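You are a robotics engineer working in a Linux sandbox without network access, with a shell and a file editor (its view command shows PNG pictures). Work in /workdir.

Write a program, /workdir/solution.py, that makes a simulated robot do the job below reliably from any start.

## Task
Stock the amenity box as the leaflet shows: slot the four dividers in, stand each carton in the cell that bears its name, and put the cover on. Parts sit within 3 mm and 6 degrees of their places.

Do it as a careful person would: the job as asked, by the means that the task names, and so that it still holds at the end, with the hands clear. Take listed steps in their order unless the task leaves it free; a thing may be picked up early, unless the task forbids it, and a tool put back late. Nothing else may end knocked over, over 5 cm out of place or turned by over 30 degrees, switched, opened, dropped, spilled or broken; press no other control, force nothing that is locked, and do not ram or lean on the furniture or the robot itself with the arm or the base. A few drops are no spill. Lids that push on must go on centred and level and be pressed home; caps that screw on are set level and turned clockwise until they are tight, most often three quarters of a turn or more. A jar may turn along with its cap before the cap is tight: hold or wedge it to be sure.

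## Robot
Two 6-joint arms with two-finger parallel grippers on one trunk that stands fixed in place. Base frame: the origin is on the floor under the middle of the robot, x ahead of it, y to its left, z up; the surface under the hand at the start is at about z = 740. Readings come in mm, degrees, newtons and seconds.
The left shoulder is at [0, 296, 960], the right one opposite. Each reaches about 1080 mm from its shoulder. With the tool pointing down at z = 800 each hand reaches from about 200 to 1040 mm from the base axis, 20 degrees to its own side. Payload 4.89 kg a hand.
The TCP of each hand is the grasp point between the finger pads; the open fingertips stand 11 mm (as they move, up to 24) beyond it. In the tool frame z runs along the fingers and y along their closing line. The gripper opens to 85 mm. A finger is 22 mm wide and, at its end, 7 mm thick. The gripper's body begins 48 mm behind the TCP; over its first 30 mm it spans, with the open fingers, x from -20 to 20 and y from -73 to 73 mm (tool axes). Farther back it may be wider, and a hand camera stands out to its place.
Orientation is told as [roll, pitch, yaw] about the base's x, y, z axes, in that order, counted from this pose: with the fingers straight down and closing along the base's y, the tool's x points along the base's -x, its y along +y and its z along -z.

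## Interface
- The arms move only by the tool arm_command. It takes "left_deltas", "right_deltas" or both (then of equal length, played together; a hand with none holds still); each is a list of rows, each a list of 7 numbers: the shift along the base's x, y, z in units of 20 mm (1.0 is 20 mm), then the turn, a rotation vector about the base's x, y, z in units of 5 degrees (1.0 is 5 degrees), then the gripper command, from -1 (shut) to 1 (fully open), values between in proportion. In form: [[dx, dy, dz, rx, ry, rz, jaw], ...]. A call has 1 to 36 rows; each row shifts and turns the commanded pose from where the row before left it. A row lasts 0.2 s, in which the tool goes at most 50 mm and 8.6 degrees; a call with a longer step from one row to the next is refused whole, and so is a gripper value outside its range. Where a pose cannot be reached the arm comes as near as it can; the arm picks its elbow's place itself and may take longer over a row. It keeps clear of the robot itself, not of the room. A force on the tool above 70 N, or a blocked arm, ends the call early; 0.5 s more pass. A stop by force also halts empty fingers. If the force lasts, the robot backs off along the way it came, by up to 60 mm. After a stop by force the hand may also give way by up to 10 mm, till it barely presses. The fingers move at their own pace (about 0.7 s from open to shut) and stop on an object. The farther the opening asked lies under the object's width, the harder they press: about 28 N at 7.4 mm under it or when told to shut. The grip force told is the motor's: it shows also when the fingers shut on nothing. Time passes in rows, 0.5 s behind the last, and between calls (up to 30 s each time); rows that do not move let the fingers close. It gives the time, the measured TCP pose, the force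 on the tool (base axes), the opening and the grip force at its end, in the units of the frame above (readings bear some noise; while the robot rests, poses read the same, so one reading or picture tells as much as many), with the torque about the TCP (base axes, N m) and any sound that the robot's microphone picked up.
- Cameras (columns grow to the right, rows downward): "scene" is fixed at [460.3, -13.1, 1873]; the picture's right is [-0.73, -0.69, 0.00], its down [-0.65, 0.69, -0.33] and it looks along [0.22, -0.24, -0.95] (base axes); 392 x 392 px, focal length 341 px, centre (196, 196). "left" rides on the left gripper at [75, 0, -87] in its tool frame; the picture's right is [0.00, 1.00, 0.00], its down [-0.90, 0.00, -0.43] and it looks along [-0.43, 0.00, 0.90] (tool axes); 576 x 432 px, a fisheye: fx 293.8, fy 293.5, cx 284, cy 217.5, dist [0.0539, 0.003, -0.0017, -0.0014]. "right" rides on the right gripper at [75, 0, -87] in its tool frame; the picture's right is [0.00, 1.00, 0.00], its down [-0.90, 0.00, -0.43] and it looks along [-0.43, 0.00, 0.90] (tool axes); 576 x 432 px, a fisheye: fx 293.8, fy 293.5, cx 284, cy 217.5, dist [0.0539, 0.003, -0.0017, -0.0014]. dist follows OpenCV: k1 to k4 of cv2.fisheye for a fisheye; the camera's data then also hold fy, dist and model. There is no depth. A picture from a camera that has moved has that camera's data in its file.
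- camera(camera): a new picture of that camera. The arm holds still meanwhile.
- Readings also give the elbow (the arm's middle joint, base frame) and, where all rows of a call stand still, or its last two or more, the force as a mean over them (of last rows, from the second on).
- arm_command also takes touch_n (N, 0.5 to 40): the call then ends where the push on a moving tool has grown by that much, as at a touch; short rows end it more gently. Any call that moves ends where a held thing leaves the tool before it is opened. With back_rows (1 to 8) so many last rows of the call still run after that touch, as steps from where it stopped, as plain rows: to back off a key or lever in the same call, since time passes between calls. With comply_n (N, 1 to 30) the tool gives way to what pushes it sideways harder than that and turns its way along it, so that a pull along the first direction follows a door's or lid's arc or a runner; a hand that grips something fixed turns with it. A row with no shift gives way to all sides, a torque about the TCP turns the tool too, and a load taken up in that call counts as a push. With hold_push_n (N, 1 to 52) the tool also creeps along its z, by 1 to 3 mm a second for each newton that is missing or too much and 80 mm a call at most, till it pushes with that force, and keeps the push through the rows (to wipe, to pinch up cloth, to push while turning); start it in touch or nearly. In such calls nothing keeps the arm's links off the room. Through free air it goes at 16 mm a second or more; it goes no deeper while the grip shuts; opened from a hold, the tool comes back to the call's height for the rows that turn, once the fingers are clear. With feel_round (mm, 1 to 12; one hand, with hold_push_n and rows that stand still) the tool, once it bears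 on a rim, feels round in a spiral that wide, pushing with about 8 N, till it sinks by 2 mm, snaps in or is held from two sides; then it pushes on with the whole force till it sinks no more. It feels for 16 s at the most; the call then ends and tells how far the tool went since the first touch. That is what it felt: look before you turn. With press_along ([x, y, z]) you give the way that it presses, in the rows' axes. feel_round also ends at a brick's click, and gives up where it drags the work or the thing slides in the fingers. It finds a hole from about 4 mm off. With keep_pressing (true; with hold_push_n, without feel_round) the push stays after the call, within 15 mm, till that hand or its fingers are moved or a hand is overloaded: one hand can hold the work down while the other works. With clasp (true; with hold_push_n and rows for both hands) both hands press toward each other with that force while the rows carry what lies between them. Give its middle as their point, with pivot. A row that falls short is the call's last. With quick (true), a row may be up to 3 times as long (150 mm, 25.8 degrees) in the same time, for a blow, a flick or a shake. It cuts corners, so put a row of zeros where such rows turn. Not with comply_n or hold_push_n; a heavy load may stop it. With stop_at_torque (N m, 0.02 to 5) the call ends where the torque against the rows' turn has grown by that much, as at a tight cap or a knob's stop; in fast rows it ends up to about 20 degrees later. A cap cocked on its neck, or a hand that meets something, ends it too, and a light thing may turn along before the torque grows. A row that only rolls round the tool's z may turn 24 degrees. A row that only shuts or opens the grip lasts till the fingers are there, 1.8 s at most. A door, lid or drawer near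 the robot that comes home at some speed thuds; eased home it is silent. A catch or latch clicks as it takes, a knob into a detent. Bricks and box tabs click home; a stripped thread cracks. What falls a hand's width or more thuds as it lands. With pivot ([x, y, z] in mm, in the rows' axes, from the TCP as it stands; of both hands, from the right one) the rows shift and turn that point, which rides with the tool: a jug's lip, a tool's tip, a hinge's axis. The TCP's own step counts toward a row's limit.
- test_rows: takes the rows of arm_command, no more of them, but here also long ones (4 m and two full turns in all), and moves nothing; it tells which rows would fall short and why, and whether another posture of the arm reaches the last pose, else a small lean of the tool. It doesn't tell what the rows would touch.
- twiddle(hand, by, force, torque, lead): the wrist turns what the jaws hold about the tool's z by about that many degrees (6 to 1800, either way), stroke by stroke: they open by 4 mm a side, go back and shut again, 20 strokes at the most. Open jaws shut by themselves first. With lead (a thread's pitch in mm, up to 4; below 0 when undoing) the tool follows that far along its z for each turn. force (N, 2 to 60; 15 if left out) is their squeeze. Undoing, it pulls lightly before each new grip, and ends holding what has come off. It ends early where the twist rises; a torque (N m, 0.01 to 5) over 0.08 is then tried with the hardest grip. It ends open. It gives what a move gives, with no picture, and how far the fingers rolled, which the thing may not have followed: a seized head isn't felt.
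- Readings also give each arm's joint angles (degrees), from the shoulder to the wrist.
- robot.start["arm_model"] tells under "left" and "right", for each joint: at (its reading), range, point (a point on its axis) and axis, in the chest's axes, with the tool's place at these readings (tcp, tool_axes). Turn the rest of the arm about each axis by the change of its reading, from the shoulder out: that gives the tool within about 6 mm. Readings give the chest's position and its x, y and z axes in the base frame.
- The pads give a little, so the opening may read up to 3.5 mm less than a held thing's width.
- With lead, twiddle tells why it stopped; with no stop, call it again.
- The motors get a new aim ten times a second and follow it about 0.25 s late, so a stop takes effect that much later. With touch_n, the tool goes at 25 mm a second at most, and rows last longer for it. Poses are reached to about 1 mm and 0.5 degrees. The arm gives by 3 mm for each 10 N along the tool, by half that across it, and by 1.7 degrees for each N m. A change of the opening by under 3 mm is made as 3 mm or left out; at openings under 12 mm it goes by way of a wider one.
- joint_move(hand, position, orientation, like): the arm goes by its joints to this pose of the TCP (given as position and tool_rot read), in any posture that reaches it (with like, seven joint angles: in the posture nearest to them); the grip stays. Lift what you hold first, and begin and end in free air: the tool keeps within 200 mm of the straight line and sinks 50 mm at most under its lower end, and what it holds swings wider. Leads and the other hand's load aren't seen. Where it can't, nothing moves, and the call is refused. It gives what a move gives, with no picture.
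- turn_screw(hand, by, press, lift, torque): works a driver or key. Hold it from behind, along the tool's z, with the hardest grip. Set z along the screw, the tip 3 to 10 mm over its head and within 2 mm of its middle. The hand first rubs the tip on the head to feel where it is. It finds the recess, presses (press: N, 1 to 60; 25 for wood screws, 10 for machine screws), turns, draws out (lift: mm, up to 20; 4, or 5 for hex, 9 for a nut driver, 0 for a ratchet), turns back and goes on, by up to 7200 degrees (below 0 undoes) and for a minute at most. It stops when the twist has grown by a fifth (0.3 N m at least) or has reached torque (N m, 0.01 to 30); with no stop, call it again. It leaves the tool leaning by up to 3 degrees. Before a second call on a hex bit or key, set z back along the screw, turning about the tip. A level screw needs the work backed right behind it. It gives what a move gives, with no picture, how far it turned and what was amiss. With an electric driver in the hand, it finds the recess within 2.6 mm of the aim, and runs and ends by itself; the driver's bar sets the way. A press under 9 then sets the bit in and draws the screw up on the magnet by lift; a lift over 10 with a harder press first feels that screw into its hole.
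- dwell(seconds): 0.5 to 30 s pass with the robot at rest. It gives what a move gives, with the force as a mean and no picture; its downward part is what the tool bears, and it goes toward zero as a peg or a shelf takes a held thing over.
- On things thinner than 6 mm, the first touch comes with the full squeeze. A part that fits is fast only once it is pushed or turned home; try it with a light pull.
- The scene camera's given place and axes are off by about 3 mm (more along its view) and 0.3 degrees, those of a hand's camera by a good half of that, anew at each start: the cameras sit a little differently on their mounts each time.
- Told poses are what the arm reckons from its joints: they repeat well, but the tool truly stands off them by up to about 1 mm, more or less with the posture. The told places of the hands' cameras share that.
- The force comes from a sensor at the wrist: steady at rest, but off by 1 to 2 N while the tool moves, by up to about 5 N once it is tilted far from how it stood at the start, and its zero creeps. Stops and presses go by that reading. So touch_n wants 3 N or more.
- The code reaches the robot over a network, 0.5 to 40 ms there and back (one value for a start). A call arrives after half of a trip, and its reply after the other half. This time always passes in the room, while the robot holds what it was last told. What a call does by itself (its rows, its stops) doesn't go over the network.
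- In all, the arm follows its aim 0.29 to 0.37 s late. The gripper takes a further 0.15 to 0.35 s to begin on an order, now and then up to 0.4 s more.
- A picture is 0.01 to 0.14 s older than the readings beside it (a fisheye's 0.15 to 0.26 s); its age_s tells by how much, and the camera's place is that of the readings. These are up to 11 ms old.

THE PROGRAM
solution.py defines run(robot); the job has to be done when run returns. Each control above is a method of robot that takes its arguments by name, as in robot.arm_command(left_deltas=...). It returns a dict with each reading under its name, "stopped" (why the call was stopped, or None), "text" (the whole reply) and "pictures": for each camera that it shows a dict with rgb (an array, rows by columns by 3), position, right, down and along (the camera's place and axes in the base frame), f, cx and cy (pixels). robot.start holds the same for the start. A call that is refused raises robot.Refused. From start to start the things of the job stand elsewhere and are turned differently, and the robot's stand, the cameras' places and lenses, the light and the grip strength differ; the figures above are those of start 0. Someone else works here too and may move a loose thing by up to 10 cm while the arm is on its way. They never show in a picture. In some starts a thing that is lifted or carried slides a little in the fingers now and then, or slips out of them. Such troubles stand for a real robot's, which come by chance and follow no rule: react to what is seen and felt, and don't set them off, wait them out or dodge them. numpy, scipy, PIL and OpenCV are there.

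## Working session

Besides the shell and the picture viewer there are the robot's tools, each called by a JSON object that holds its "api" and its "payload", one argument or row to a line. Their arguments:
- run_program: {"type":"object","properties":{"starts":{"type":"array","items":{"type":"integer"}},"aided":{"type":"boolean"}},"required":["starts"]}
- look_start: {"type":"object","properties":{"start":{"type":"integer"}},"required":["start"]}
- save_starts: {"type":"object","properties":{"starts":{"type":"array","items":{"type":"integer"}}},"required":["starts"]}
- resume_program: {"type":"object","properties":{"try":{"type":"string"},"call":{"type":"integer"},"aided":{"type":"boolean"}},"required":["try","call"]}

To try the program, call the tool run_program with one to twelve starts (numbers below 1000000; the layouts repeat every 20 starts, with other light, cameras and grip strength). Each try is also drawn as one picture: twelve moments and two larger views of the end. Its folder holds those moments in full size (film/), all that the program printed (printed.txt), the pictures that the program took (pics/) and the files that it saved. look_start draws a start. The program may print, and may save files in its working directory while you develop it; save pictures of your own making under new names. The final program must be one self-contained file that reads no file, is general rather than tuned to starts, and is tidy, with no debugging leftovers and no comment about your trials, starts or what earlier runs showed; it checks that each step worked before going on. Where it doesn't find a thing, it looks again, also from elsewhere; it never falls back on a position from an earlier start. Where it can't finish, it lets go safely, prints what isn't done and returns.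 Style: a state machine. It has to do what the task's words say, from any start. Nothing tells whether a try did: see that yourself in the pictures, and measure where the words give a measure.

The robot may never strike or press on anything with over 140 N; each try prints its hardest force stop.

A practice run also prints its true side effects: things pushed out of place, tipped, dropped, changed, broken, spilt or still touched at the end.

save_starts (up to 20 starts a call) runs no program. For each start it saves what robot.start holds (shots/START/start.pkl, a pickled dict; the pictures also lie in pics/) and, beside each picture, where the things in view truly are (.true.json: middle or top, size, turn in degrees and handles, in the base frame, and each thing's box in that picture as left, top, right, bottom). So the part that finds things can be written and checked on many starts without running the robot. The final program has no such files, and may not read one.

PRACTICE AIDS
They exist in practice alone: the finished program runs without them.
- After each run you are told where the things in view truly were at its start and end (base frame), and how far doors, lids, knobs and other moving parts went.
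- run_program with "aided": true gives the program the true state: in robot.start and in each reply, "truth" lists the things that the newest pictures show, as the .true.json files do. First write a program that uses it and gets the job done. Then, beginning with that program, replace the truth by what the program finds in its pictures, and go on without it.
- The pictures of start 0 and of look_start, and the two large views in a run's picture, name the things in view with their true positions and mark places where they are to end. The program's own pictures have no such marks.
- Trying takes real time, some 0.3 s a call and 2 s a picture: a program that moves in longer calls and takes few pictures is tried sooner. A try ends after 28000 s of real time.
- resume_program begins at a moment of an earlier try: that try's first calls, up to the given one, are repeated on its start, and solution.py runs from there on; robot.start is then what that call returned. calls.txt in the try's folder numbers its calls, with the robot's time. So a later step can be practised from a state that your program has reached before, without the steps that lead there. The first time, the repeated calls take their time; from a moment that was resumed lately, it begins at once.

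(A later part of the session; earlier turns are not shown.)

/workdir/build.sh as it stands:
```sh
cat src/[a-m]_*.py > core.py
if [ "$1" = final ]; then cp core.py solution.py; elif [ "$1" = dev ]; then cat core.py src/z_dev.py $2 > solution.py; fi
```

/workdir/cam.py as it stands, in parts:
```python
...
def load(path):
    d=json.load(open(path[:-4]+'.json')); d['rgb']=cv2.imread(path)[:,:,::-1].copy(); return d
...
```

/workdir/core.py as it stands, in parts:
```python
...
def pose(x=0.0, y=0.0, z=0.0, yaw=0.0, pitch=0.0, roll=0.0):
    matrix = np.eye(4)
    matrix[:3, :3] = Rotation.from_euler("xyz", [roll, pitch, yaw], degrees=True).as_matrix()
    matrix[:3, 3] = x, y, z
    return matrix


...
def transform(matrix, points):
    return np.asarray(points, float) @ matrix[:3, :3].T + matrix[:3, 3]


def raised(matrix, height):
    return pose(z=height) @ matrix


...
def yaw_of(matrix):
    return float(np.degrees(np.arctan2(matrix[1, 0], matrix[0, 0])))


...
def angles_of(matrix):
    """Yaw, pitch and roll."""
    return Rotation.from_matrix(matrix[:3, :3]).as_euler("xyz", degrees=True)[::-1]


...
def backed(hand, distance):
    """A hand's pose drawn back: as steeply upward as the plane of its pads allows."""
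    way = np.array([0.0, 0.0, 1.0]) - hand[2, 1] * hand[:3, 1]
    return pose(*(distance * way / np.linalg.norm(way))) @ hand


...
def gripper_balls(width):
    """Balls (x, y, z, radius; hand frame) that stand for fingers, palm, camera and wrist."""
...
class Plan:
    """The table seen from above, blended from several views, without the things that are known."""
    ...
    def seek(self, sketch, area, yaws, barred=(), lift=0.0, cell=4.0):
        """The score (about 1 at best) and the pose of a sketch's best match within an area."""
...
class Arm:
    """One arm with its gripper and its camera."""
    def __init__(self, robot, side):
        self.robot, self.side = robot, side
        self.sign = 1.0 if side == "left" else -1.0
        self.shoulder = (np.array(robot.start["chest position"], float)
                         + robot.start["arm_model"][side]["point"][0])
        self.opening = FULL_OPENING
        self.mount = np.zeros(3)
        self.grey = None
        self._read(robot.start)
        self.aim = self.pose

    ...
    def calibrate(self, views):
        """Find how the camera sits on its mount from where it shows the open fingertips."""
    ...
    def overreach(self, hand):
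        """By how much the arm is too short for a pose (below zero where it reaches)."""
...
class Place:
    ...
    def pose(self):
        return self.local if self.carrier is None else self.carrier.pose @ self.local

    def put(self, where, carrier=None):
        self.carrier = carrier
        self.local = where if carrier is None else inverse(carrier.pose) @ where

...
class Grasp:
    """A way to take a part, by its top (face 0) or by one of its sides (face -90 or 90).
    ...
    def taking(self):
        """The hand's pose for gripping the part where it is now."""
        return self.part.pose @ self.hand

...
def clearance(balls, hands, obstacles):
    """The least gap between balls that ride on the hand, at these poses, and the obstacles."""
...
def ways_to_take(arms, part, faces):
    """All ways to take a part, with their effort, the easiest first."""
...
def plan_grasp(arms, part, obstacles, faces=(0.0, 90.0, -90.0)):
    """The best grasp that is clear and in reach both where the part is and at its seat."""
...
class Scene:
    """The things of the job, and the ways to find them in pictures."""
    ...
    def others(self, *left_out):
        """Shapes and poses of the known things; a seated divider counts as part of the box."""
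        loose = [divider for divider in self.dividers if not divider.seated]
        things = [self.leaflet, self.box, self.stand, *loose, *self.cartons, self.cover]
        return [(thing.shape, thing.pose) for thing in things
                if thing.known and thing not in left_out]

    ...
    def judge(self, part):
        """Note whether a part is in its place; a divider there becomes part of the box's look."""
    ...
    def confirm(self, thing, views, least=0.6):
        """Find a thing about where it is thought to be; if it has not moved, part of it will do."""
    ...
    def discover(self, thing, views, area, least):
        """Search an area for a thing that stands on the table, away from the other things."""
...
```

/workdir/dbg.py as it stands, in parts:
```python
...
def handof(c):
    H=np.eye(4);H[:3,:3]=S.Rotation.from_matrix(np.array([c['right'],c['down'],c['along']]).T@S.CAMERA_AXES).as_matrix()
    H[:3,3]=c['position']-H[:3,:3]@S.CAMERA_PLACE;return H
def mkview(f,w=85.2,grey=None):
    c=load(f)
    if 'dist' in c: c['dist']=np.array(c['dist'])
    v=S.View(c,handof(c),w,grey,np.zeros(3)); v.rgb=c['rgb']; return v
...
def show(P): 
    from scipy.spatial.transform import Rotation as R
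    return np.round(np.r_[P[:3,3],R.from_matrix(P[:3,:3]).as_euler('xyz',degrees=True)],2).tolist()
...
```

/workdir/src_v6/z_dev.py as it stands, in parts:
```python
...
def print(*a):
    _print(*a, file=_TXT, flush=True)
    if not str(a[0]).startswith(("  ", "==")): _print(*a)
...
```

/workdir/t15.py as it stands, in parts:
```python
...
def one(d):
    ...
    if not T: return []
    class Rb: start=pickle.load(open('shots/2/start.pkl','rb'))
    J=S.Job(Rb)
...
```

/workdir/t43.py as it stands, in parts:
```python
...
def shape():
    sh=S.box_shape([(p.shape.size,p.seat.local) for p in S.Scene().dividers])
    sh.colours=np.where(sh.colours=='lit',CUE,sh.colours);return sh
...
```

```bash
cd /workdir && sh build.sh final && python -c "import ast;ast.parse(open('solution.py').read())" && awk 'length>100' solution.py | wc -l && wc -l solution.py && grep -n -i 'harness\|debug\|pickle\|open(\|truth\|trial' solution.py; python -m pyflakes solution.py 2>&1 | head
```

```text
0
1822 solution.py
1174:    trial = copy.copy(part)
1176:        trial.put(slid(start, along, across))
1177:        shift = trial.pose @ inverse(start)
1178:        path = between(start, trial.pose, 5.0, 5.0)
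1186:                if plan_grasp(arms, trial, obstacles) is not None:
python3.13: No module named pyflakes
```

{"api": "run_program", "payload": {
  "starts": [200]
}}

```text
start 200: the program ran to its end; ended at 548 s after 281 calls; force stops 0; side effects: none; picture: runs/038_start200/film.png
truly, at the start (base frame, mm): amenity box middle [786.0, -70.0, 755.0], turned -89.0 degrees; long divider middle [727.0, 268.0, 756.0], turned -15.0 degrees; short divider middle [706.0, 187.0, 756.0], turned -15.0 degrees; long divider middle [716.0, 228.0, 756.0], turned -15.0 degrees; short divider middle [695.0, 146.0, 756.0], turned -15.0 degrees; shower cap carton middle [928.0, -334.0, 757.0], turned 20.0 degrees; cotton buds carton middle [552.0, -454.0, 757.0], turned 68.0 degrees; shoe sponge carton middle [782.0, -510.0, 757.0], turned -4.0 degrees; dental kit carton middle [742.0, -368.0, 757.0], turned -83.0 degrees; dental kit carton middle [965.0, -454.0, 757.0], turned -178.0 degrees; comb carton middle [829.0, -368.0, 757.0], turned -99.0 degrees; sewing kit carton middle [591.0, -376.0, 757.0], turned -24.0 degrees; ear plugs carton middle [709.0, -538.0, 757.0], turned -93.0 degrees; hand cream carton middle [675.0, -391.0, 757.0], turned 45.0 degrees; bamboo cover middle [603.0, -120.0, 771.0], turned 85.0 degrees; divider stand middle [711.0, 207.0, 746.0], turned -105.0 degrees
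truly, at the end (base frame, mm): amenity box middle [785.0, -68.0, 755.0], turned -89.0 degrees; long divider middle [766.0, -69.0, 758.0], turned -89.0 degrees; short divider middle [787.0, -155.0, 758.0], turned 1.0 degrees; long divider middle [803.0, -69.0, 758.0], turned -89.0 degrees; short divider middle [783.0, 18.0, 758.0], turned 1.0 degrees; shower cap carton middle [744.0, 52.0, 764.0], turned 91.0 degrees; shoe sponge carton middle [820.0, 54.0, 764.0], turned -89.0 degrees; dental kit carton middle [785.0, -69.0, 764.0], turned -88.0 degrees; dental kit carton middle [748.0, -69.0, 764.0], turned 92.0 degrees; comb carton middle [823.0, -68.0, 764.0], turned -88.0 degrees; hand cream carton middle [826.0, -189.0, 764.0], turned 92.0 degrees; bamboo cover middle [785.0, -69.0, 778.0], turned 91.0 degrees
The box is stocked and covered.
```

View /workdir/runs/038_start200/film.png

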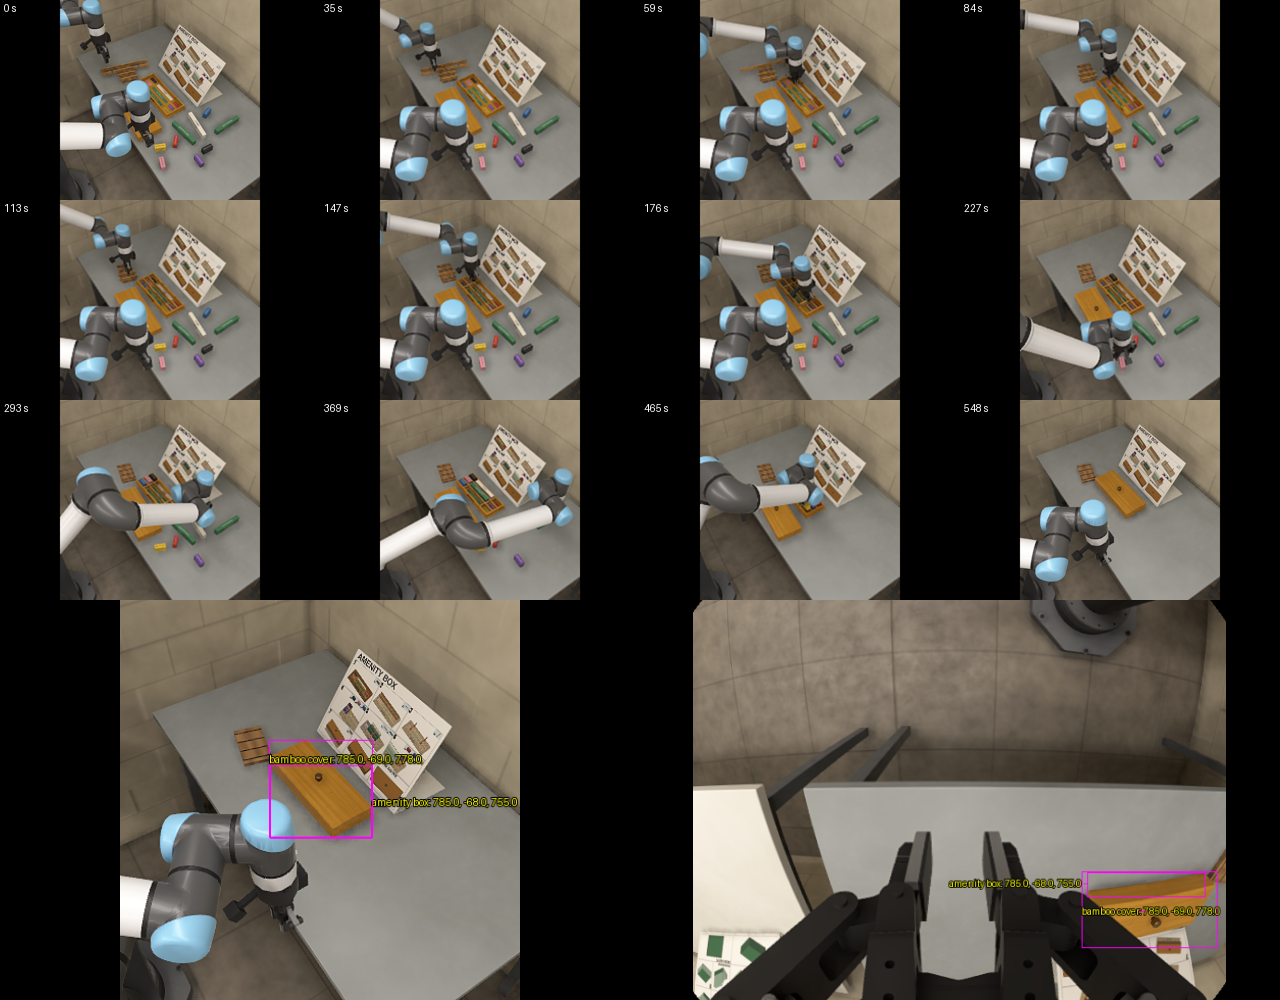

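```bash
cd /workdir && ls runs/038_start200 runs/038_start200/film; ls runs/038_start200/pics/*.png | tail -16; tail -30 runs/038_start200/calls.txt | cut -c1-200; cat runs/038_start200/printed.txt
```

```text
runs/038_start200:
calls.txt
film
film.png
pics
printed.txt
solution.py

runs/038_start200/film:
00_0s.png
01_35s.png
02_59s.png
03_84s.png
04_113s.png
05_147s.png
06_176s.png
07_227s.png
08_293s.png
09_369s.png
10_465s.png
11_548s.png
runs/038_start200/pics/272_right.png
runs/038_start200/pics/278_right.png
runs/038_start200/pics/284_right.png
runs/038_start200/pics/286_right.png
runs/038_start200/pics/288_right.png
runs/038_start200/pics/290_right.png
runs/038_start200/pics/293_right.png
runs/038_start200/pics/295_right.png
runs/038_start200/pics/297_right.png
runs/038_start200/pics/299_right.png
runs/038_start200/pics/301_right.png
runs/038_start200/pics/303_right.png
runs/038_start200/pics/305_right.png
runs/038_start200/pics/308_right.png
runs/038_start200/pics/314_right.png
runs/038_start200/pics/320_right.png
252 490.7 s arm_command
253 490.7 s camera
254 493.1 s arm_command
255 493.1 s camera
256 500.3 s arm_command
257 500.4 s camera
258 502.2 s arm_command
259 502.2 s camera
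260 509.4 s arm_command
261 509.4 s camera
262 511.2 s arm_command
263 511.2 s camera
264 515.9 s arm_command
265 515.9 s camera
266 517.4 s arm_command
267 517.4 s camera
268 518.4 s arm_command
269 521.6 s arm_command
270 523.7 s arm_command
271 525.8 s arm_command
272 528.7 s arm_command
273 528.7 s camera
274 530.1 s arm_command
275 531.2 s arm_command
276 538.3 s arm_command
277 539.8 s arm_command
278 542.5 s arm_command
279 542.5 s camera
280 547.2 s arm_command
281 548.1 s arm_command
The box is stocked and covered.
```

```bash
cd /workdir && sed -i 's/\btrial\b/moved/g' src/e_plan.py && grep -n 'moved' src/e_plan.py && sh build.sh final && python -c "import ast;ast.parse(open('solution.py').read())" && cp solution.py final_candidate_1.py
```

```text
252:    moved = copy.copy(part)
254:        moved.put(slid(start, along, across))
255:        shift = moved.pose @ inverse(start)
256:        path = between(start, moved.pose, 5.0, 5.0)
264:                if plan_grasp(arms, moved, obstacles) is not None:
```

{"api": "run_program", "payload": {
  "starts": [201,202,203,204,205,206,207,208,209,210]
}}

```text
start 201: the program ran to its end; ended at 543 s after 278 calls; force stops 0; side effects: none; picture: runs/039_start201/film.png
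truly, at the start (base frame, mm): amenity box middle [712.0, 101.0, 755.0], turned 78.0 degrees; long divider middle [641.0, 449.0, 756.0], turned 9.0 degrees; short divider middle [655.0, 366.0, 756.0], turned 9.0 degrees; long divider middle [648.0, 407.0, 756.0], turned 9.0 degrees; short divider middle [662.0, 324.0, 756.0], turned 9.0 degrees; shower cap carton middle [566.0, -214.0, 757.0], turned -6.0 degrees; cotton buds carton middle [573.0, -316.0, 757.0], turned 42.0 degrees; shoe sponge carton middle [695.0, -369.0, 757.0], turned 174.0 degrees; dental kit carton middle [492.0, -202.0, 757.0], turned -93.0 degrees; dental kit carton middle [819.0, -254.0, 757.0], turned 32.0 degrees; comb carton middle [689.0, -224.0, 757.0], turned -97.0 degrees; sewing kit carton middle [587.0, -415.0, 757.0], turned 145.0 degrees; ear plugs carton middle [554.0, -121.0, 757.0], turned -31.0 degrees; hand cream carton middle [501.0, -335.0, 757.0], turned 115.0 degrees; bamboo cover middle [511.0, 101.0, 771.0], turned -90.0 degrees; divider stand middle [652.0, 387.0, 746.0], turned -81.0 degrees
truly, at the end (base frame, mm): amenity box middle [710.0, 98.0, 755.0], turned 78.0 degrees; bamboo cover middle [710.0, 98.0, 778.0], turned -103.0 degrees; divider stand middle [652.0, 387.0, 746.0], turned -81.0 degrees
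The box is stocked and covered.

start 202: the program ran to its end; ended at 443 s after 246 calls; force stops 0; side effects: none; picture: runs/039_start202/film.png
truly, at the start (base frame, mm): amenity box middle [780.0, -91.0, 755.0], turned -91.0 degrees; long divider middle [714.0, 292.0, 756.0], turned 14.0 degrees; short divider middle [734.0, 210.0, 756.0], turned 14.0 degrees; long divider middle [724.0, 251.0, 756.0], turned 14.0 degrees; short divider middle [744.0, 169.0, 756.0], turned 14.0 degrees; shower cap carton middle [997.0, -355.0, 757.0], turned -77.0 degrees; cotton buds carton middle [534.0, -423.0, 757.0], turned -30.0 degrees; shoe sponge carton middle [644.0, -520.0, 757.0], turned -75.0 degrees; dental kit carton middle [722.0, -368.0, 757.0], turned -81.0 degrees; dental kit carton middle [890.0, -431.0, 757.0], turned -99.0 degrees; comb carton middle [816.0, -385.0, 757.0], turned -90.0 degrees; sewing kit carton middle [605.0, -445.0, 757.0], turned 95.0 degrees; ear plugs carton middle [556.0, -316.0, 757.0], turned 176.0 degrees; hand cream carton middle [726.0, -539.0, 757.0], turned -173.0 degrees; bamboo cover middle [614.0, -99.0, 771.0], turned -91.0 degrees; divider stand middle [729.0, 231.0, 746.0], turned -76.0 degrees
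truly, at the end (base frame, mm): amenity box middle [777.0, -89.0, 755.0], turned -91.0 degrees; long divider middle [759.0, -89.0, 758.0], turned 89.0 degrees; short divider middle [777.0, -176.0, 758.0], turned 0.0 degrees; long divider middle [796.0, -89.0, 758.0], turned -91.0 degrees; short divider middle [778.0, -3.0, 758.0], turned -1.0 degrees; shower cap carton middle [997.0, -355.0, 757.0], turned -77.0 degrees; cotton buds carton middle [778.0, 32.0, 764.0], turned -90.0 degrees; shoe sponge carton middle [815.0, 31.0, 764.0], turned -90.0 degrees; dental kit carton middle [722.0, -368.0, 757.0], turned -81.0 degrees; dental kit carton middle [890.0, -431.0, 757.0], turned -99.0 degrees; comb carton middle [816.0, -385.0, 757.0], turned -90.0 degrees; sewing kit carton middle [605.0, -445.0, 757.0], turned 95.0 degrees; ear plugs carton middle [556.0, -316.0, 757.0], turned 176.0 degrees; hand cream carton middle [726.0, -539.0, 757.0], turned -173.0 degrees; bamboo cover middle [614.0, -99.0, 771.0], turned -91.0 degrees
Not done: shower cap carton, comb carton, dental kit carton, dental kit carton, hand cream carton, ear plugs carton, sewing kit carton, cover

start 203: the program ran to its end; ended at 556 s after 275 calls; force stops 0; side effects: none; picture: runs/039_start203/film.png
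truly, at the start (base frame, mm): amenity box middle [590.0, -50.0, 755.0], turned -90.0 degrees; long divider middle [500.0, 302.0, 756.0], turned -2.0 degrees; short divider middle [497.0, 218.0, 756.0], turned -2.0 degrees; long divider middle [498.0, 260.0, 756.0], turned -2.0 degrees; short divider middle [496.0, 177.0, 756.0], turned -2.0 degrees; shower cap carton middle [627.0, -250.0, 757.0], turned -9.0 degrees; cotton buds carton middle [360.0, -480.0, 757.0], turned 4.0 degrees; shoe sponge carton middle [394.0, -389.0, 757.0], turned -76.0 degrees; dental kit carton middle [404.0, -278.0, 757.0], turned -6.0 degrees; dental kit carton middle [722.0, -143.0, 757.0], turned 86.0 degrees; comb carton middle [553.0, -367.0, 757.0], turned 33.0 degrees; sewing kit carton middle [438.0, -519.0, 757.0], turned -103.0 degrees; ear plugs carton middle [743.0, -288.0, 757.0], turned 2.0 degrees; hand cream carton middle [732.0, -474.0, 757.0], turned 49.0 degrees; bamboo cover middle [422.0, -31.0, 771.0], turned -95.0 degrees; divider stand middle [498.0, 239.0, 746.0], turned -92.0 degrees
truly, at the end (base frame, mm): amenity box middle [588.0, -48.0, 755.0], turned -90.0 degrees; long divider middle [570.0, -48.0, 758.0], turned -90.0 degrees; short divider middle [589.0, -135.0, 758.0], turned 0.0 degrees; long divider middle [606.0, -49.0, 758.0], turned -90.0 degrees; short divider middle [588.0, 38.0, 758.0], turned 0.0 degrees; shower cap carton middle [550.0, 72.0, 764.0], turned -90.0 degrees; dental kit carton middle [588.0, -49.0, 764.0], turned -90.0 degrees; dental kit carton middle [551.0, -49.0, 764.0], turned 91.0 degrees; comb carton middle [626.0, -48.0, 764.0], turned 90.0 degrees; ear plugs carton middle [589.0, -169.0, 764.0], turned 90.0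 degrees; hand cream carton middle [626.0, -168.0, 764.0], turned 91.0 degrees; bamboo cover middle [587.0, -49.0, 778.0], turned -90.0 degrees; divider stand middle [498.0, 239.0, 746.0], turned -92.0 degrees
The box is stocked and covered.

start 204: the program ran to its end; ended at 601 s after 293 calls; force stops 0; side effects: none; picture: runs/039_start204/film.png
truly, at the start (base frame, mm): amenity box middle [794.0, -4.0, 755.0], turned -91.0 degrees; long divider middle [675.0, 353.0, 756.0], turned 23.0 degrees; short divider middle [707.0, 275.0, 756.0], turned 23.0 degrees; long divider middle [691.0, 314.0, 756.0], turned 23.0 degrees; short divider middle [723.0, 237.0, 756.0], turned 23.0 degrees; shower cap carton middle [608.0, -255.0, 757.0], turned 82.0 degrees; cotton buds carton middle [966.0, -247.0, 757.0], turned -87.0 degrees; shoe sponge carton middle [674.0, -255.0, 757.0], turned -90.0 degrees; dental kit carton middle [949.0, -394.0, 757.0], turned -59.0 degrees; dental kit carton middle [851.0, -409.0, 757.0], turned 100.0 degrees; comb carton middle [910.0, -83.0, 757.0], turned 92.0 degrees; sewing kit carton middle [642.0, -360.0, 757.0], turned 144.0 degrees; ear plugs carton middle [753.0, -411.0, 757.0], turned 113.0 degrees; hand cream carton middle [667.0, -547.0, 757.0], turned -141.0 degrees; bamboo cover middle [602.0, 1.0, 771.0], turned -94.0 degrees; divider stand middle [699.0, 295.0, 746.0], turned -67.0 degrees
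truly, at the end (base frame, mm): amenity box middle [792.0, -7.0, 755.0], turned -91.0 degrees; long divider middle [774.0, -6.0, 758.0], turned 89.0 degrees; short divider middle [790.0, -93.0, 758.0], turned -1.0 degrees; long divider middle [811.0, -7.0, 758.0], turned 89.0 degrees; short divider middle [795.0, 80.0, 758.0], turned -2.0 degrees; shower cap carton middle [758.0, 114.0, 764.0], turned 88.0 degrees; cotton buds carton middle [796.0, 113.0, 764.0], turned -91.0 degrees; shoe sponge carton middle [833.0, 113.0, 764.0], turned -91.0 degrees; dental kit carton middle [792.0, -7.0, 764.0], turned -92.0 degrees; dental kit carton middle [754.0, -5.0, 764.0], turned 88.0 degrees; comb carton middle [830.0, -7.0, 764.0], turned 88.0 degrees; bamboo cover middle [791.0, -7.0, 778.0], turned -92.0 degrees; divider stand middle [699.0, 294.0, 746.0], turned -67.0 degrees
The box is stocked and covered.

start 205: the program ran to its end; ended at 563 s after 288 calls; force stops 0; side effects: none; picture: runs/039_start205/film.png
truly, at the start (base frame, mm): amenity box middle [739.0, 92.0, 755.0], turned -93.0 degrees; long divider middle [778.0, 515.0, 756.0], turned 3.0 degrees; short divider middle [782.0, 431.0, 756.0], turned 3.0 degrees; long divider middle [780.0, 473.0, 756.0], turned 3.0 degrees; short divider middle [784.0, 389.0, 756.0], turned 3.0 degrees; shower cap carton middle [869.0, 12.0, 757.0], turned -164.0 degrees; cotton buds carton middle [577.0, -324.0, 757.0], turned -78.0 degrees; shoe sponge carton middle [560.0, -435.0, 757.0], turned 60.0 degrees; dental kit carton middle [738.0, -405.0, 757.0], turned 53.0 degrees; dental kit carton middle [881.0, -224.0, 757.0], turned 82.0 degrees; comb carton middle [742.0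, -244.0, 757.0], turned -170.0 degrees; sewing kit carton middle [504.0, -309.0, 757.0], turned -148.0 degrees; ear plugs carton middle [594.0, -203.0, 757.0], turned -43.0 degrees; hand cream carton middle [484.0, -116.0, 757.0], turned -72.0 degrees; bamboo cover middle [535.0, 171.0, 771.0], turned -90.0 degrees; divider stand middle [781.0, 452.0, 746.0], turned -87.0 degrees
truly, at the end (base frame, mm): amenity box middle [738.0, 90.0, 755.0], turned -93.0 degrees; bamboo cover middle [736.0, 90.0, 778.0], turned -93.0 degrees
The box is stocked and covered.

start 206: the program ran to its end; ended at 578 s after 287 calls; force stops 0; side effects: none; picture: runs/039_start206/film.png
truly, at the start (base frame, mm): amenity box middle [759.0, 74.0, 755.0], turned 102.0 degrees; long divider middle [754.0, 466.0, 756.0], turned -9.0 degrees; short divider middle [740.0, 383.0, 756.0], turned -9.0 degrees; long divider middle [747.0, 424.0, 756.0], turned -9.0 degrees; short divider middle [733.0, 341.0, 756.0], turned -9.0 degrees; shower cap carton middle [662.0, -397.0, 757.0], turned 125.0 degrees; cotton buds carton middle [522.0, -452.0, 757.0], turned -111.0 degrees; shoe sponge carton middle [512.0, -304.0, 757.0], turned 21.0 degrees; dental kit carton middle [968.0, -210.0, 757.0], turned -104.0 degrees; dental kit carton middle [748.0, -190.0, 757.0], turned 47.0 degrees; comb carton middle [754.0, -387.0, 757.0], turned -69.0 degrees; sewing kit carton middle [595.0, -138.0, 757.0], turned -164.0 degrees; ear plugs carton middle [600.0, -326.0, 757.0], turned -78.0 degrees; hand cream carton middle [604.0, -205.0, 757.0], turned 39.0 degrees; bamboo cover middle [543.0, 89.0, 771.0], turned -89.0 degrees; divider stand middle [743.0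, 404.0, 746.0], turned -99.0 degrees
truly, at the end (base frame, mm): amenity box middle [756.0, 75.0, 755.0], turned 103.0 degrees; bamboo cover middle [756.0, 74.0, 778.0], turned -77.0 degrees; divider stand middle [743.0, 403.0, 746.0], turned -99.0 degrees
The box is stocked and covered.

start 207: the program ran to its end; ended at 584 s after 293 calls; force stops 0; side effects: none; picture: runs/039_start207/film.png
truly, at the start (base frame, mm): amenity box middle [603.0, 128.0, 755.0], turned -97.0 degrees; long divider middle [563.0, 514.0, 756.0], turned -7.0 degrees; short divider middle [553.0, 430.0, 756.0], turned -7.0 degrees; long divider middle [558.0, 472.0, 756.0], turned -7.0 degrees; short divider middle [548.0, 389.0, 756.0], turned -7.0 degrees; shower cap carton middle [363.0, -161.0, 757.0], turned 149.0 degrees; cotton buds carton middle [505.0, -216.0, 757.0], turned -59.0 degrees; shoe sponge carton middle [615.0, -396.0, 757.0], turned 89.0 degrees; dental kit carton middle [752.0, -267.0, 757.0], turned -75.0 degrees; dental kit carton middle [640.0, -181.0, 757.0], turned -89.0 degrees; comb carton middle [582.0, -166.0, 757.0], turned -95.0 degrees; sewing kit carton middle [394.0, -324.0, 757.0], turned 72.0 degrees; ear plugs carton middle [532.0, -335.0, 757.0], turned 24.0 degrees; hand cream carton middle [440.0, -212.0, 757.0], turned -76.0 degrees; bamboo cover middle [393.0, 86.0, 771.0], turned -93.0 degrees; divider stand middle [555.0, 451.0, 746.0], turned -97.0 degrees
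truly, at the end (base frame, mm): amenity box middle [601.0, 128.0, 755.0], turned -97.0 degrees; bamboo cover middle [600.0, 127.0, 778.0], turned -97.0 degrees; divider stand middle [555.0, 452.0, 746.0], turned -96.0 degrees
The box is stocked and covered.

start 208: the program ran to its end; ended at 535 s after 276 calls; force stops 0; side effects: none; picture: runs/039_start208/film.png
truly, at the start (base frame, mm): amenity box middle [707.0, -63.0, 755.0], turned 82.0 degrees; long divider middle [744.0, 307.0, 756.0], turned -2.0 degrees; short divider middle [741.0, 223.0, 756.0], turned -2.0 degrees; long divider middle [743.0, 265.0, 756.0], turned -2.0 degrees; short divider middle [740.0, 181.0, 756.0], turned -2.0 degrees; shower cap carton middle [463.0, -284.0, 757.0], turned -101.0 degrees; cotton buds carton middle [554.0, -285.0, 757.0], turned -104.0 degrees; shoe sponge carton middle [558.0, -398.0, 757.0], turned 146.0 degrees; dental kit carton middle [707.0, -393.0, 757.0], turned -2.0 degrees; dental kit carton middle [796.0, -309.0, 757.0], turned 167.0 degrees; comb carton middle [680.0, -533.0, 757.0], turned 23.0 degrees; sewing kit carton middle [556.0, -475.0, 757.0], turned 149.0 degrees; ear plugs carton middle [653.0, -309.0, 757.0], turned 74.0 degrees; hand cream carton middle [446.0, -451.0, 757.0], turned -81.0 degrees; bamboo cover middle [514.0, -25.0, 771.0], turned -94.0 degrees; divider stand middle [742.0, 244.0, 746.0], turned -92.0 degrees
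truly, at the end (base frame, mm): amenity box middle [704.0, -65.0, 755.0], turned 82.0 degrees; long divider middle [723.0, -67.0, 758.0], turned 82.0 degrees; short divider middle [716.0, 20.0, 758.0], turned -8.0 degrees; long divider middle [686.0, -62.0, 758.0], turned 82.0 degrees; short divider middle [693.0, -151.0, 758.0], turned -8.0 degrees; dental kit carton middle [705.0, -65.0, 764.0], turned 82.0 degrees; dental kit carton middle [742.0, -70.0, 764.0], turned -98.0 degrees; ear plugs carton middle [720.0, 53.0, 764.0], turned 82.0 degrees; bamboo cover middle [704.0, -65.0, 778.0], turned -98.0 degrees
The box is stocked and covered.

start 209: the program ran to its end; ended at 537 s after 273 calls; force stops 0; side effects: none; picture: runs/039_start209/film.png
truly, at the start (base frame, mm): amenity box middle [633.0, 8.0, 755.0], turned -88.0 degrees; long divider middle [583.0, 364.0, 756.0], turned -3.0 degrees; short divider middle [578.0, 280.0, 756.0], turned -3.0 degrees; long divider middle [581.0, 322.0, 756.0], turned -3.0 degrees; short divider middle [576.0, 238.0, 756.0], turned -3.0 degrees; shower cap carton middle [467.0, -331.0, 757.0], turned -73.0 degrees; cotton buds carton middle [383.0, -314.0, 757.0], turned 153.0 degrees; shoe sponge carton middle [421.0, -423.0, 757.0], turned 31.0 degrees; dental kit carton middle [543.0, -282.0, 757.0], turned -89.0 degrees; dental kit carton middle [685.0, -349.0, 757.0], turned -69.0 degrees; comb carton middle [599.0, -281.0, 757.0], turned -85.0 degrees; sewing kit carton middle [538.0, -457.0, 757.0], turned 160.0 degrees; ear plugs carton middle [506.0, -151.0, 757.0], turned -102.0 degrees; hand cream carton middle [422.0, -484.0, 757.0], turned 168.0 degrees; bamboo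 cover middle [395.0, -16.0, 771.0], turned -87.0 degrees; divider stand middle [580.0, 301.0, 746.0], turned -93.0 degrees
truly, at the end (base frame, mm): amenity box middle [630.0, 10.0, 755.0], turned -88.0 degrees; long divider middle [612.0, 10.0, 758.0], turned -88.0 degrees; short divider middle [633.0, -76.0, 758.0], turned 2.0 degrees; long divider middle [649.0, 11.0, 758.0], turned -88.0 degrees; short divider middle [628.0, 97.0, 758.0], turned 2.0 degrees; shower cap carton middle [590.0, 130.0, 764.0], turned -88.0 degrees; dental kit carton middle [593.0, 10.0, 764.0], turned -88.0 degrees; dental kit carton middle [631.0, 11.0, 764.0], turned -88.0 degrees; comb carton middle [668.0, 11.0, 764.0], turned -88.0 degrees; ear plugs carton middle [635.0, -111.0, 764.0], turned -88.0 degrees; bamboo cover middle [630.0, 11.0, 778.0], turned -88.0 degrees; divider stand middle [580.0, 300.0, 746.0], turned -93.0 degrees
The box is stocked and covered.

start 210: the program ran to its end; ended at 689 s after 353 calls; force stops 0; side effects: none; picture: runs/039_start210/film.png
truly, at the start (base frame, mm): amenity box middle [695.0, 51.0, 755.0], turned -85.0 degrees; long divider middle [585.0, 442.0, 756.0], turned -28.0 degrees; short divider middle [545.0, 368.0, 756.0], turned -28.0 degrees; long divider middle [565.0, 405.0, 756.0], turned -28.0 degrees; short divider middle [525.0, 331.0, 756.0], turned -28.0 degrees; shower cap carton middle [554.0, -102.0, 757.0], turned -81.0 degrees; cotton buds carton middle [443.0, -172.0, 757.0], turned 167.0 degrees; shoe sponge carton middle [467.0, -476.0, 757.0], turned -156.0 degrees; dental kit carton middle [872.0, -232.0, 757.0], turned -138.0 degrees; dental kit carton middle [770.0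, -222.0, 757.0], turned -89.0 degrees; comb carton middle [464.0, -240.0, 757.0], turned 18.0 degrees; sewing kit carton middle [572.0, -327.0, 757.0], turned -117.0 degrees; ear plugs carton middle [606.0, -171.0, 757.0], turned 20.0 degrees; hand cream carton middle [388.0, -326.0, 757.0], turned -142.0 degrees; bamboo cover middle [450.0, 39.0, 771.0], turned -92.0 degrees; divider stand middle [555.0, 386.0, 746.0], turned -118.0 degrees
truly, at the end (base frame, mm): amenity box middle [693.0, 54.0, 755.0], turned -85.0 degrees; bamboo cover middle [693.0, 53.0, 778.0], turned -85.0 degrees; divider stand middle [554.0, 386.0, 746.0], turned -118.0 degrees
The box is stocked and covered.
```

```bash
cd /workdir; tail -110 runs/039_start202/calls.txt | awk '{printf "%s:%s%s ", $1,$2,substr($4,1,1)} END {print ""}'; python - <<'E'
import glob,json,os
import numpy as np
from dbg import *
fs=sorted(glob.glob('runs/039_start202/pics/*.json'),key=lambda f:int(os.path.basename(f).split('_')[0]))
for f in fs[-46:]:
    c=json.load(open(f)); H=handof({k:np.array(c[k]) for k in ('right','down','along','position')})
    print(os.path.basename(f)[:-5],np.round(np.r_[H[:3,3],S.angles_of(H)]).astype(int).tolist(),end=' | ')
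E
```

```text
137:248.4a 138:249.5a 139:250.5a 140:257.1a 141:258.9a 142:261.5a 143:261.5c 144:266.6a 145:266.6c 146:268.1a 147:268.1c 148:269.0a 149:271.6a 150:273.6a 151:275.6a 152:280.9a 153:280.9c 154:281.9a 155:282.9a 156:283.9a 157:285.0a 158:291.5a 159:293.1a 160:295.8a 161:295.8c 162:304.1a 163:306.1a 164:306.1c 165:313.4a 166:313.4c 167:315.4a 168:315.4c 169:318.0a 170:318.1c 171:319.9a 172:319.9c 173:326.0a 174:326.0c 175:328.0a 176:328.0c 177:330.6a 178:330.6c 179:332.7a 180:332.7c 181:338.6a 182:338.6c 183:340.6a 184:340.6c 185:343.2a 186:343.2c 187:345.3a 188:345.3c 189:351.5a 190:351.5c 191:353.5a 192:353.5c 193:356.2a 194:356.2c 195:358.2a 196:358.2c 197:364.4a 198:364.4c 199:366.5a 200:366.5c 201:369.1a 202:369.1c 203:371.2a 204:371.2c 205:377.2a 206:377.2c 207:379.3a 208:379.3c 209:381.9a 210:381.9c 211:384.0a 212:384.0c 213:390.1a 214:390.1c 215:392.1a 216:392.1c 217:394.8a 218:394.8c 219:396.8a 220:396.8c 221:403.0a 222:403.0c 223:405.1a 224:405.1c 225:407.7a 226:407.7c 227:409.8a 228:409.8c 229:415.8a 230:415.8c 231:417.8a 232:417.8c 233:420.4a 234:420.4c 235:422.5a 236:422.5c 237:428.8a 238:428.8c 239:430.8a 240:430.8c 241:433.4a 242:433.4c 243:435.5a 244:435.5c 245:441.8a 246:442.6a 
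172_right [815, 31, 839, -91, -1, 0] | 174_right [532, -425, 834, -29, 0, 0] | 176_right [532, -424, 807, -29, 0, 0] | 183_right [777, 30, 838, -90, 0, 0] | 192_right [777, 31, 835, -90, 0, 0] | 195_right [982, -348, 832, 103, 0, -6] | 198_right [941, -354, 940, 0, 0, 0] | 200_right [926, -264, 940, 0, 0, 0] | 202_right [926, -444, 940, 0, 0, 0] | 204_right [931, -355, 940, 0, 0, 0] | 206_right [941, -355, 940, 0, 0, 0] | 208_right [926, -266, 940, 0, 0, 0] | 211_right [926, -445, 940, 0, 0, 0] | 213_right [930, -355, 940, 0, 0, 0] | 215_right [940, -356, 939, 0, 0, 0] | 217_right [926, -266, 940, 0, 0, 0] | 219_right [926, -446, 940, 0, 0, 0] | 221_right [931, -355, 940, 0, 0, 0] | 224_right [941, -355, 940, 0, 0, 0] | 226_right [926, -265, 940, 0, 0, 0] | 228_right [926, -446, 940, 0, 0, 0] | 230_right [931, -355, 939, 0, 0, 0] | 232_right [941, -356, 940, 0, 0, 0] | 234_right [926, -266, 940, 0, 0, 0] | 236_right [926, -445, 940, 0, 0, 0] | 239_right [931, -355, 939, 0, 0, 0] | 241_right [941, -356, 940, 0, 0, 0] | 243_right [926, -265, 940, 0, 0, 0] | 245_right [926, -445, 940, 0, 0, 0] | 247_right [931, -356, 940, 0, 0, 0] | 249_right [941, -356, 940, 0, 0, 0] | 252_right [926, -265, 940, 0, 0, 0] | 254_right [926, -445, 940, 0, 0, 0] | 256_right [930, -356, 940, 0, 0, 0] | 258_right [941, -355, 940, 0, 0, 0] | 260_right [926, -265, 940, 0, 0, 0] | 262_right [926, -445, 940, 0, 0, 0] | 264_right [931, -355, 940, 0, 0, 0] | 267_right [941, -356, 941, 0, 0, 0] | 269_right [926, -266, 940, 0, 0, 0] | 271_right [926, -445, 940, 0, 0, 0] | 273_right [931, -355, 941, 0, 0, 0] | 275_right [941, -356, 940, 0, 0, 0] | 277_right [926, -266, 940, 0, 0, 0] | 279_right [926, -445, 940, 0, 0, 0] | 281_right [930, -355, 940, 0, 0, 0] | 
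```

```bash
cd /workdir && cat > t56.py <<'E'
from dbg import *
import time
st=pickle.load(open('shots/2/start.pkl','rb'))
class Rb: start=st
arms=[S.Arm(Rb,'right'),S.Arm(Rb,'left')]
print(arms[0].shoulder, st['chest position'])
Z=S.Scene()
Z.box.put(S.pose(777,-89,740,-91));Z.leaflet.put(S.pose(900,-91,740,0))
part=Z.cartons[2]
for dx in (-4,-2,0,1,2,4,8):
    part.put(S.pose(997+dx,-355,740,-77));t=time.time()
    g=S.plan_grasp(arms,part,[(Z.box.shape,Z.box.pose)])
    print(dx,g and (g.way.arm.side,*g.way[1:],show(g.taking()),round(g.way.arm.overreach(S.raised(g.taking(),45)),1)),round(time.time()-t,1))
E
python t56.py; python - <<'E'
import cv2,numpy as np
ims=[cv2.imread(f'/workdir/runs/039_start202/pics/{n}_right.png') for n in (195,198,200,204)]
cv2.imwrite('/workdir/v/m.png',np.vstack([np.hstack(ims[:2]),np.hstack(ims[2:])]))
E
```

```text
[  59.9 -419.9  960. ] [-0.1, 0.1, 960.0]
-4 ('right', 0.0, 0.0, 6.0, 10.0, 7.0, 0.0, 0.0, [990.57, -355.56, 787.75, 6.0, 0.0, -77.0], -0.9) 0.0
-2 ('right', -8.0, 0.0, 6.0, 10.0, 7.0, 0.0, 0.0, [990.77, -347.77, 787.75, 6.0, 0.0, -77.0], -0.1) 0.1
0 ('right', 0.0, -8.0, 6.0, 10.0, 7.0, 0.0, 0.0, [993.82, -352.34, 788.5, 6.0, -8.0, -77.0], -2.3) 0.1
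1 ('right', 0.0, -8.0, 6.0, 10.0, 7.0, 0.0, 0.0, [994.82, -352.34, 788.5, 6.0, -8.0, -77.0], -1.3) 0.1
2 ('right', 0.0, -8.0, 6.0, 10.0, 7.0, 0.0, 0.0, [995.82, -352.34, 788.5, 6.0, -8.0, -77.0], -0.3) 0.1
4 ('right', 0.0, 0.0, 12.0, 10.0, 7.0, 0.0, 180.0, [996.17, -356.11, 787.31, 12.0, 0.0, -77.0], -20.3) 0.2
8 ('right', 0.0, 0.0, 12.0, 10.0, 7.0, 0.0, 180.0, [1000.17, -356.11, 787.31, 12.0, 0.0, -77.0], -16.3) 0.2
```

View /workdir/v/m.png

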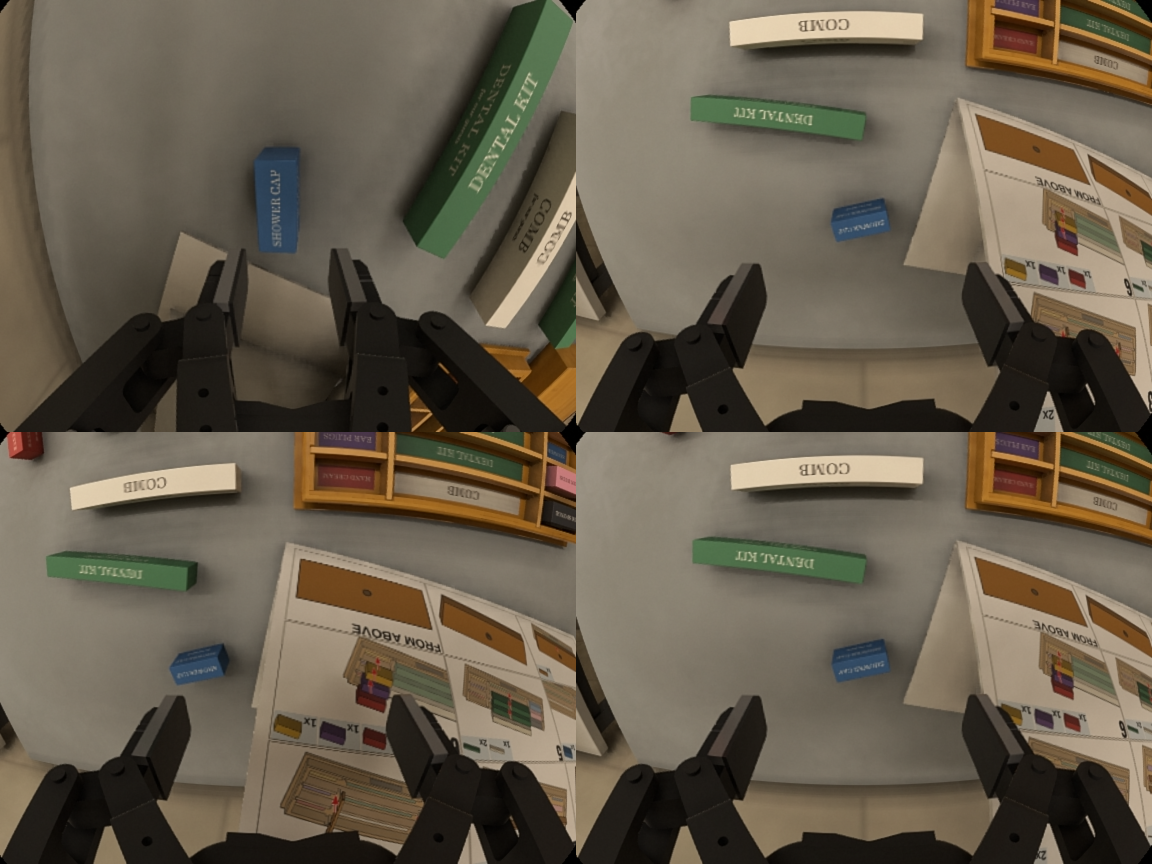

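```bash
cd /workdir && cat > replay.py <<'E'
# rebuild the survey of an unlogged run from its pictures
from dbg import *
import time
def files(d): return [f for f in sorted(glob.glob(d+'/pics/*.png'),key=lambda f:int(os.path.basename(f).split('_')[0])) if not os.path.basename(f).startswith('000')]
def survey(d):
    k=int(d.split('start')[1]);st=pickle.load(open(f'shots/{k%20}/start.pkl','rb'))
    class Rb: start=st
    A={s:S.Arm(Rb,s) for s in ('left','right')};F=files(d);V=[]
    for side,fs in (('left',F[:2]),('right',F[2:4])):
        own=[]
        for f in fs:
            v=mkview(f,grey=A[side].grey);A[side].grey=v.grey;own.append(v)
        A[side].calibrate(own);V+=own
    Z=S.Scene()
    sc,w=S.Plan(V).seek(Z.leaflet.shape.sketch,S.LEAFLET_AREA,np.arange(-40.,41.,4.))
    Z.leaflet.put(w)
    for t in (Z.box,Z.stand,Z.cover,*Z.cartons): Z.discover(t,V,S.WORK_AREA,.7)
    return Z,A,V
def view(f,A,w=85.2):
    a=A['left' if 'left' in f else 'right'];v=mkview(f,w,a.grey);v.eye=S.transform(v.hand,S.CAMERA_PLACE+a.mount);return v
E
cat > t56.py <<'E'
from replay import *
d='runs/039_start202'
Z,A,V=survey(d);arms=[A['right'],A['left']]
print(show(Z.leaflet.pose),show(Z.cartons[2].pose))
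part=Z.cartons[2]
def rep():
    g=S.plan_grasp(arms,part,Z.others(part));print(show(part.pose),g and (g.way.arm.side,*g.way[1:],show(g.taking())))
rep()
print(Z.confirm(part,[view(d+'/pics/195_right.png',A,36.)]));rep()
rows=[]
for cost,face,way in S.ways_to_take(arms[:1],part,[0.]):
    g=S.Grasp(part,face,way);T=g.taking();H=part.target.pose@S.pose(yaw=way.turn)@g.hand
    if max(abs(S.yaw_of(T)),abs(S.yaw_of(H)))>128: continue
    o1,o2=(way.arm.overreach(S.raised(h,45.)) for h in (T,H))
    if o1>0 or o2>0: continue
    path=[S.backed(T,x) for x in (0,15,40)];B=S.gripper_balls(g.opening)
    rows.append((round(cost,1),way[1:],round(o1),round(o2),round(S.clearance(B,path,Z.others(part)),1),round(S.clearance(S.gripper_balls(g.width),[H],Z.others(part)),1)))
print(len(rows))
for r in sorted(rows,key=lambda r:-min(r[4],r[5]))[:12]: print(r)
E
python t56.py
```

```text
[919.0, -63.0, 740.0, 0.0, 0.0, -12.0] [995.29, -356.71, 740.0, 0.0, 0.0, 102.19]
[995.29, -356.71, 740.0, 0.0, 0.0, 102.19] ('right', 0.0, 0.0, -12.0, 10.0, 7.0, 0.0, 0.0, [990.45, -357.76, 787.31, -12.0, 0.0, 102.19])
True
[996.38, -355.21, 740.0, 0.0, 0.0, 103.44] ('right', 0.0, 0.0, -12.0, 10.0, 7.0, 0.0, 0.0, [991.56, -356.37, 787.31, -12.0, 0.0, 103.44])
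896
(27.0, (0.0, 0.0, -18.0, 10.0, 7.0, 0.0, 0.0), -51, -15, 17.8, 6.8)
(29.0, (8.0, 0.0, -18.0, 10.0, 7.0, 0.0, 0.0), -52, -19, 17.8, 6.8)
(29.0, (-8.0, 0.0, -18.0, 10.0, 7.0, 0.0, 0.0), -49, -11, 17.8, 6.8)
(31.0, (16.0, 0.0, -18.0, 10.0, 7.0, 0.0, 0.0), -54, -23, 14.6, 6.8)
(36.0, (0.0, 0.0, -18.0, 10.0, 2.5, 0.0, 0.0), -51, -15, 18.4, 6.8)
(38.0, (8.0, 0.0, -18.0, 10.0, 2.5, 0.0, 0.0), -52, -19, 18.4, 6.8)
(38.0, (-8.0, 0.0, -18.0, 10.0, 2.5, 0.0, 0.0), -49, -11, 18.4, 6.8)
(40.0, (16.0, 0.0, -18.0, 10.0, 2.5, 0.0, 0.0), -54, -23, 14.6, 6.8)
(35.0, (0.0, 8.0, -18.0, 10.0, 7.0, 0.0, 0.0), -56, -34, 12.8, 6.7)
(37.0, (-8.0, 8.0, -18.0, 10.0, 7.0, 0.0, 0.0), -55, -30, 17.9, 6.7)
(39.0, (16.0, -8.0, -18.0, 10.0, 7.0, 0.0, 0.0), -48, -2, 17.9, 6.7)
(44.0, (0.0, 8.0, -18.0, 10.0, 2.5, 0.0, 0.0), -56, -34, 12.8, 6.7)
```

{"api": "save_starts", "payload": {
  "starts": [202]
}}

```text
shots/202: start.pkl, pics/000_scene.true.json, pics/000_right.true.json, pics/000_left.true.json
```

```bash
cd /workdir && sed -i "s/st=pickle.load(open(f'shots\/{k%20}\/start.pkl','rb'))/k=k if os.path.isdir(f'shots\/{k}') else k%20;st=pickle.load(open(f'shots\/{k}\/start.pkl','rb'))/" replay.py && python - <<'E'
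s=open('t56.py').read()
s=s.replace("part=Z.cartons[2]\n","""part=Z.cartons[2];print(arms[0].shoulder)
Z.box.put(S.pose(777,-89,740,-91))
for p in Z.parts[:6]:
    p.put(p.target.pose,Z.box);Z.judge(p)
""")
s=s.replace("for r in sorted(rows,key=lambda r:-min(r[4],r[5]))[:12]: print(r)","for r in sorted(rows,key=lambda r:-min(r[4],r[5]))[:8]: print(r)\nfor r in sorted(rows,key=lambda r:r[0])[:14]: print(r)")
open('t56.py','w').write(s)
E
python t56.py
```

```text
[919.0, -63.0, 740.0, 0.0, 0.0, -12.0] [995.29, -356.71, 740.0, 0.0, 0.0, 102.19]
[  59.9 -420.   960.1]
[995.29, -356.71, 740.0, 0.0, 0.0, 102.19] None
True
[996.38, -355.21, 740.0, 0.0, 0.0, 103.44] None
892
(18.0, (0.0, 0.0, -12.0, 10.0, 7.0, 0.0, 0.0), -25, -39, 20.3, -1.3)
(20.0, (8.0, 0.0, -12.0, 10.0, 7.0, 0.0, 0.0), -26, -43, 17.5, -1.3)
(20.0, (-8.0, 0.0, -12.0, 10.0, 7.0, 0.0, 0.0), -23, -34, 20.3, -1.3)
(22.0, (16.0, 0.0, -12.0, 10.0, 7.0, 0.0, 0.0), -28, -47, 10.3, -1.3)
(22.0, (-16.0, 0.0, -12.0, 10.0, 7.0, 0.0, 0.0), -22, -30, 20.3, -1.3)
(26.0, (0.0, 8.0, -12.0, 10.0, 7.0, 0.0, 0.0), -30, -59, 4.2, -1.3)
(26.0, (0.0, -8.0, -12.0, 10.0, 7.0, 0.0, 0.0), -18, -17, 20.3, -1.3)
(27.0, (0.0, 0.0, -12.0, 10.0, 2.5, 0.0, 0.0), -25, -39, 20.4, -1.3)
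(13.0, (16.0, 0.0, -6.0, 10.0, 7.0, 0.0, 0.0), 0, -73, -4.6, 0.5)
(13.0, (16.0, 0.0, -6.0, 10.0, 7.0, 0.0, 180.0), 0, -103, -4.6, 0.4)
(13.0, (-16.0, 0.0, 6.0, 10.0, 7.0, 180.0, 0.0), 0, -73, -35.3, 0.5)
(13.0, (-16.0, 0.0, 6.0, 10.0, 7.0, 180.0, 180.0), 0, -103, -35.3, 0.4)
(17.0, (0.0, 8.0, -6.0, 10.0, 7.0, 0.0, 0.0), -3, -85, -15.1, 0.5)
(17.0, (0.0, 8.0, -6.0, 10.0, 7.0, 0.0, 180.0), -3, -90, -15.1, 0.3)
(17.0, (0.0, -8.0, 6.0, 10.0, 7.0, 180.0, 0.0), -3, -85, -44.1, 0.5)
(17.0, (0.0, -8.0, 6.0, 10.0, 7.0, 180.0, 180.0), -3, -90, -44.1, 0.3)
(18.0, (0.0, 0.0, 12.0, 10.0, 7.0, 180.0, 0.0), -25, -39, -27.1, -1.3)
(18.0, (0.0, 0.0, 12.0, 10.0, 7.0, 180.0, 180.0), -25, -136, -27.1, -1.4)
(18.0, (0.0, 0.0, -12.0, 10.0, 7.0, 0.0, 0.0), -25, -39, 20.3, -1.3)
(18.0, (0.0, 0.0, -12.0, 10.0, 7.0, 0.0, 180.0), -25, -136, 20.3, -1.4)
(19.0, (8.0, 8.0, -6.0, 10.0, 7.0, 0.0, 0.0), -4, -89, -17.3, 0.5)
(19.0, (8.0, 8.0, -6.0, 10.0, 7.0, 0.0, 180.0), -4, -85, -17.3, 0.3)
```

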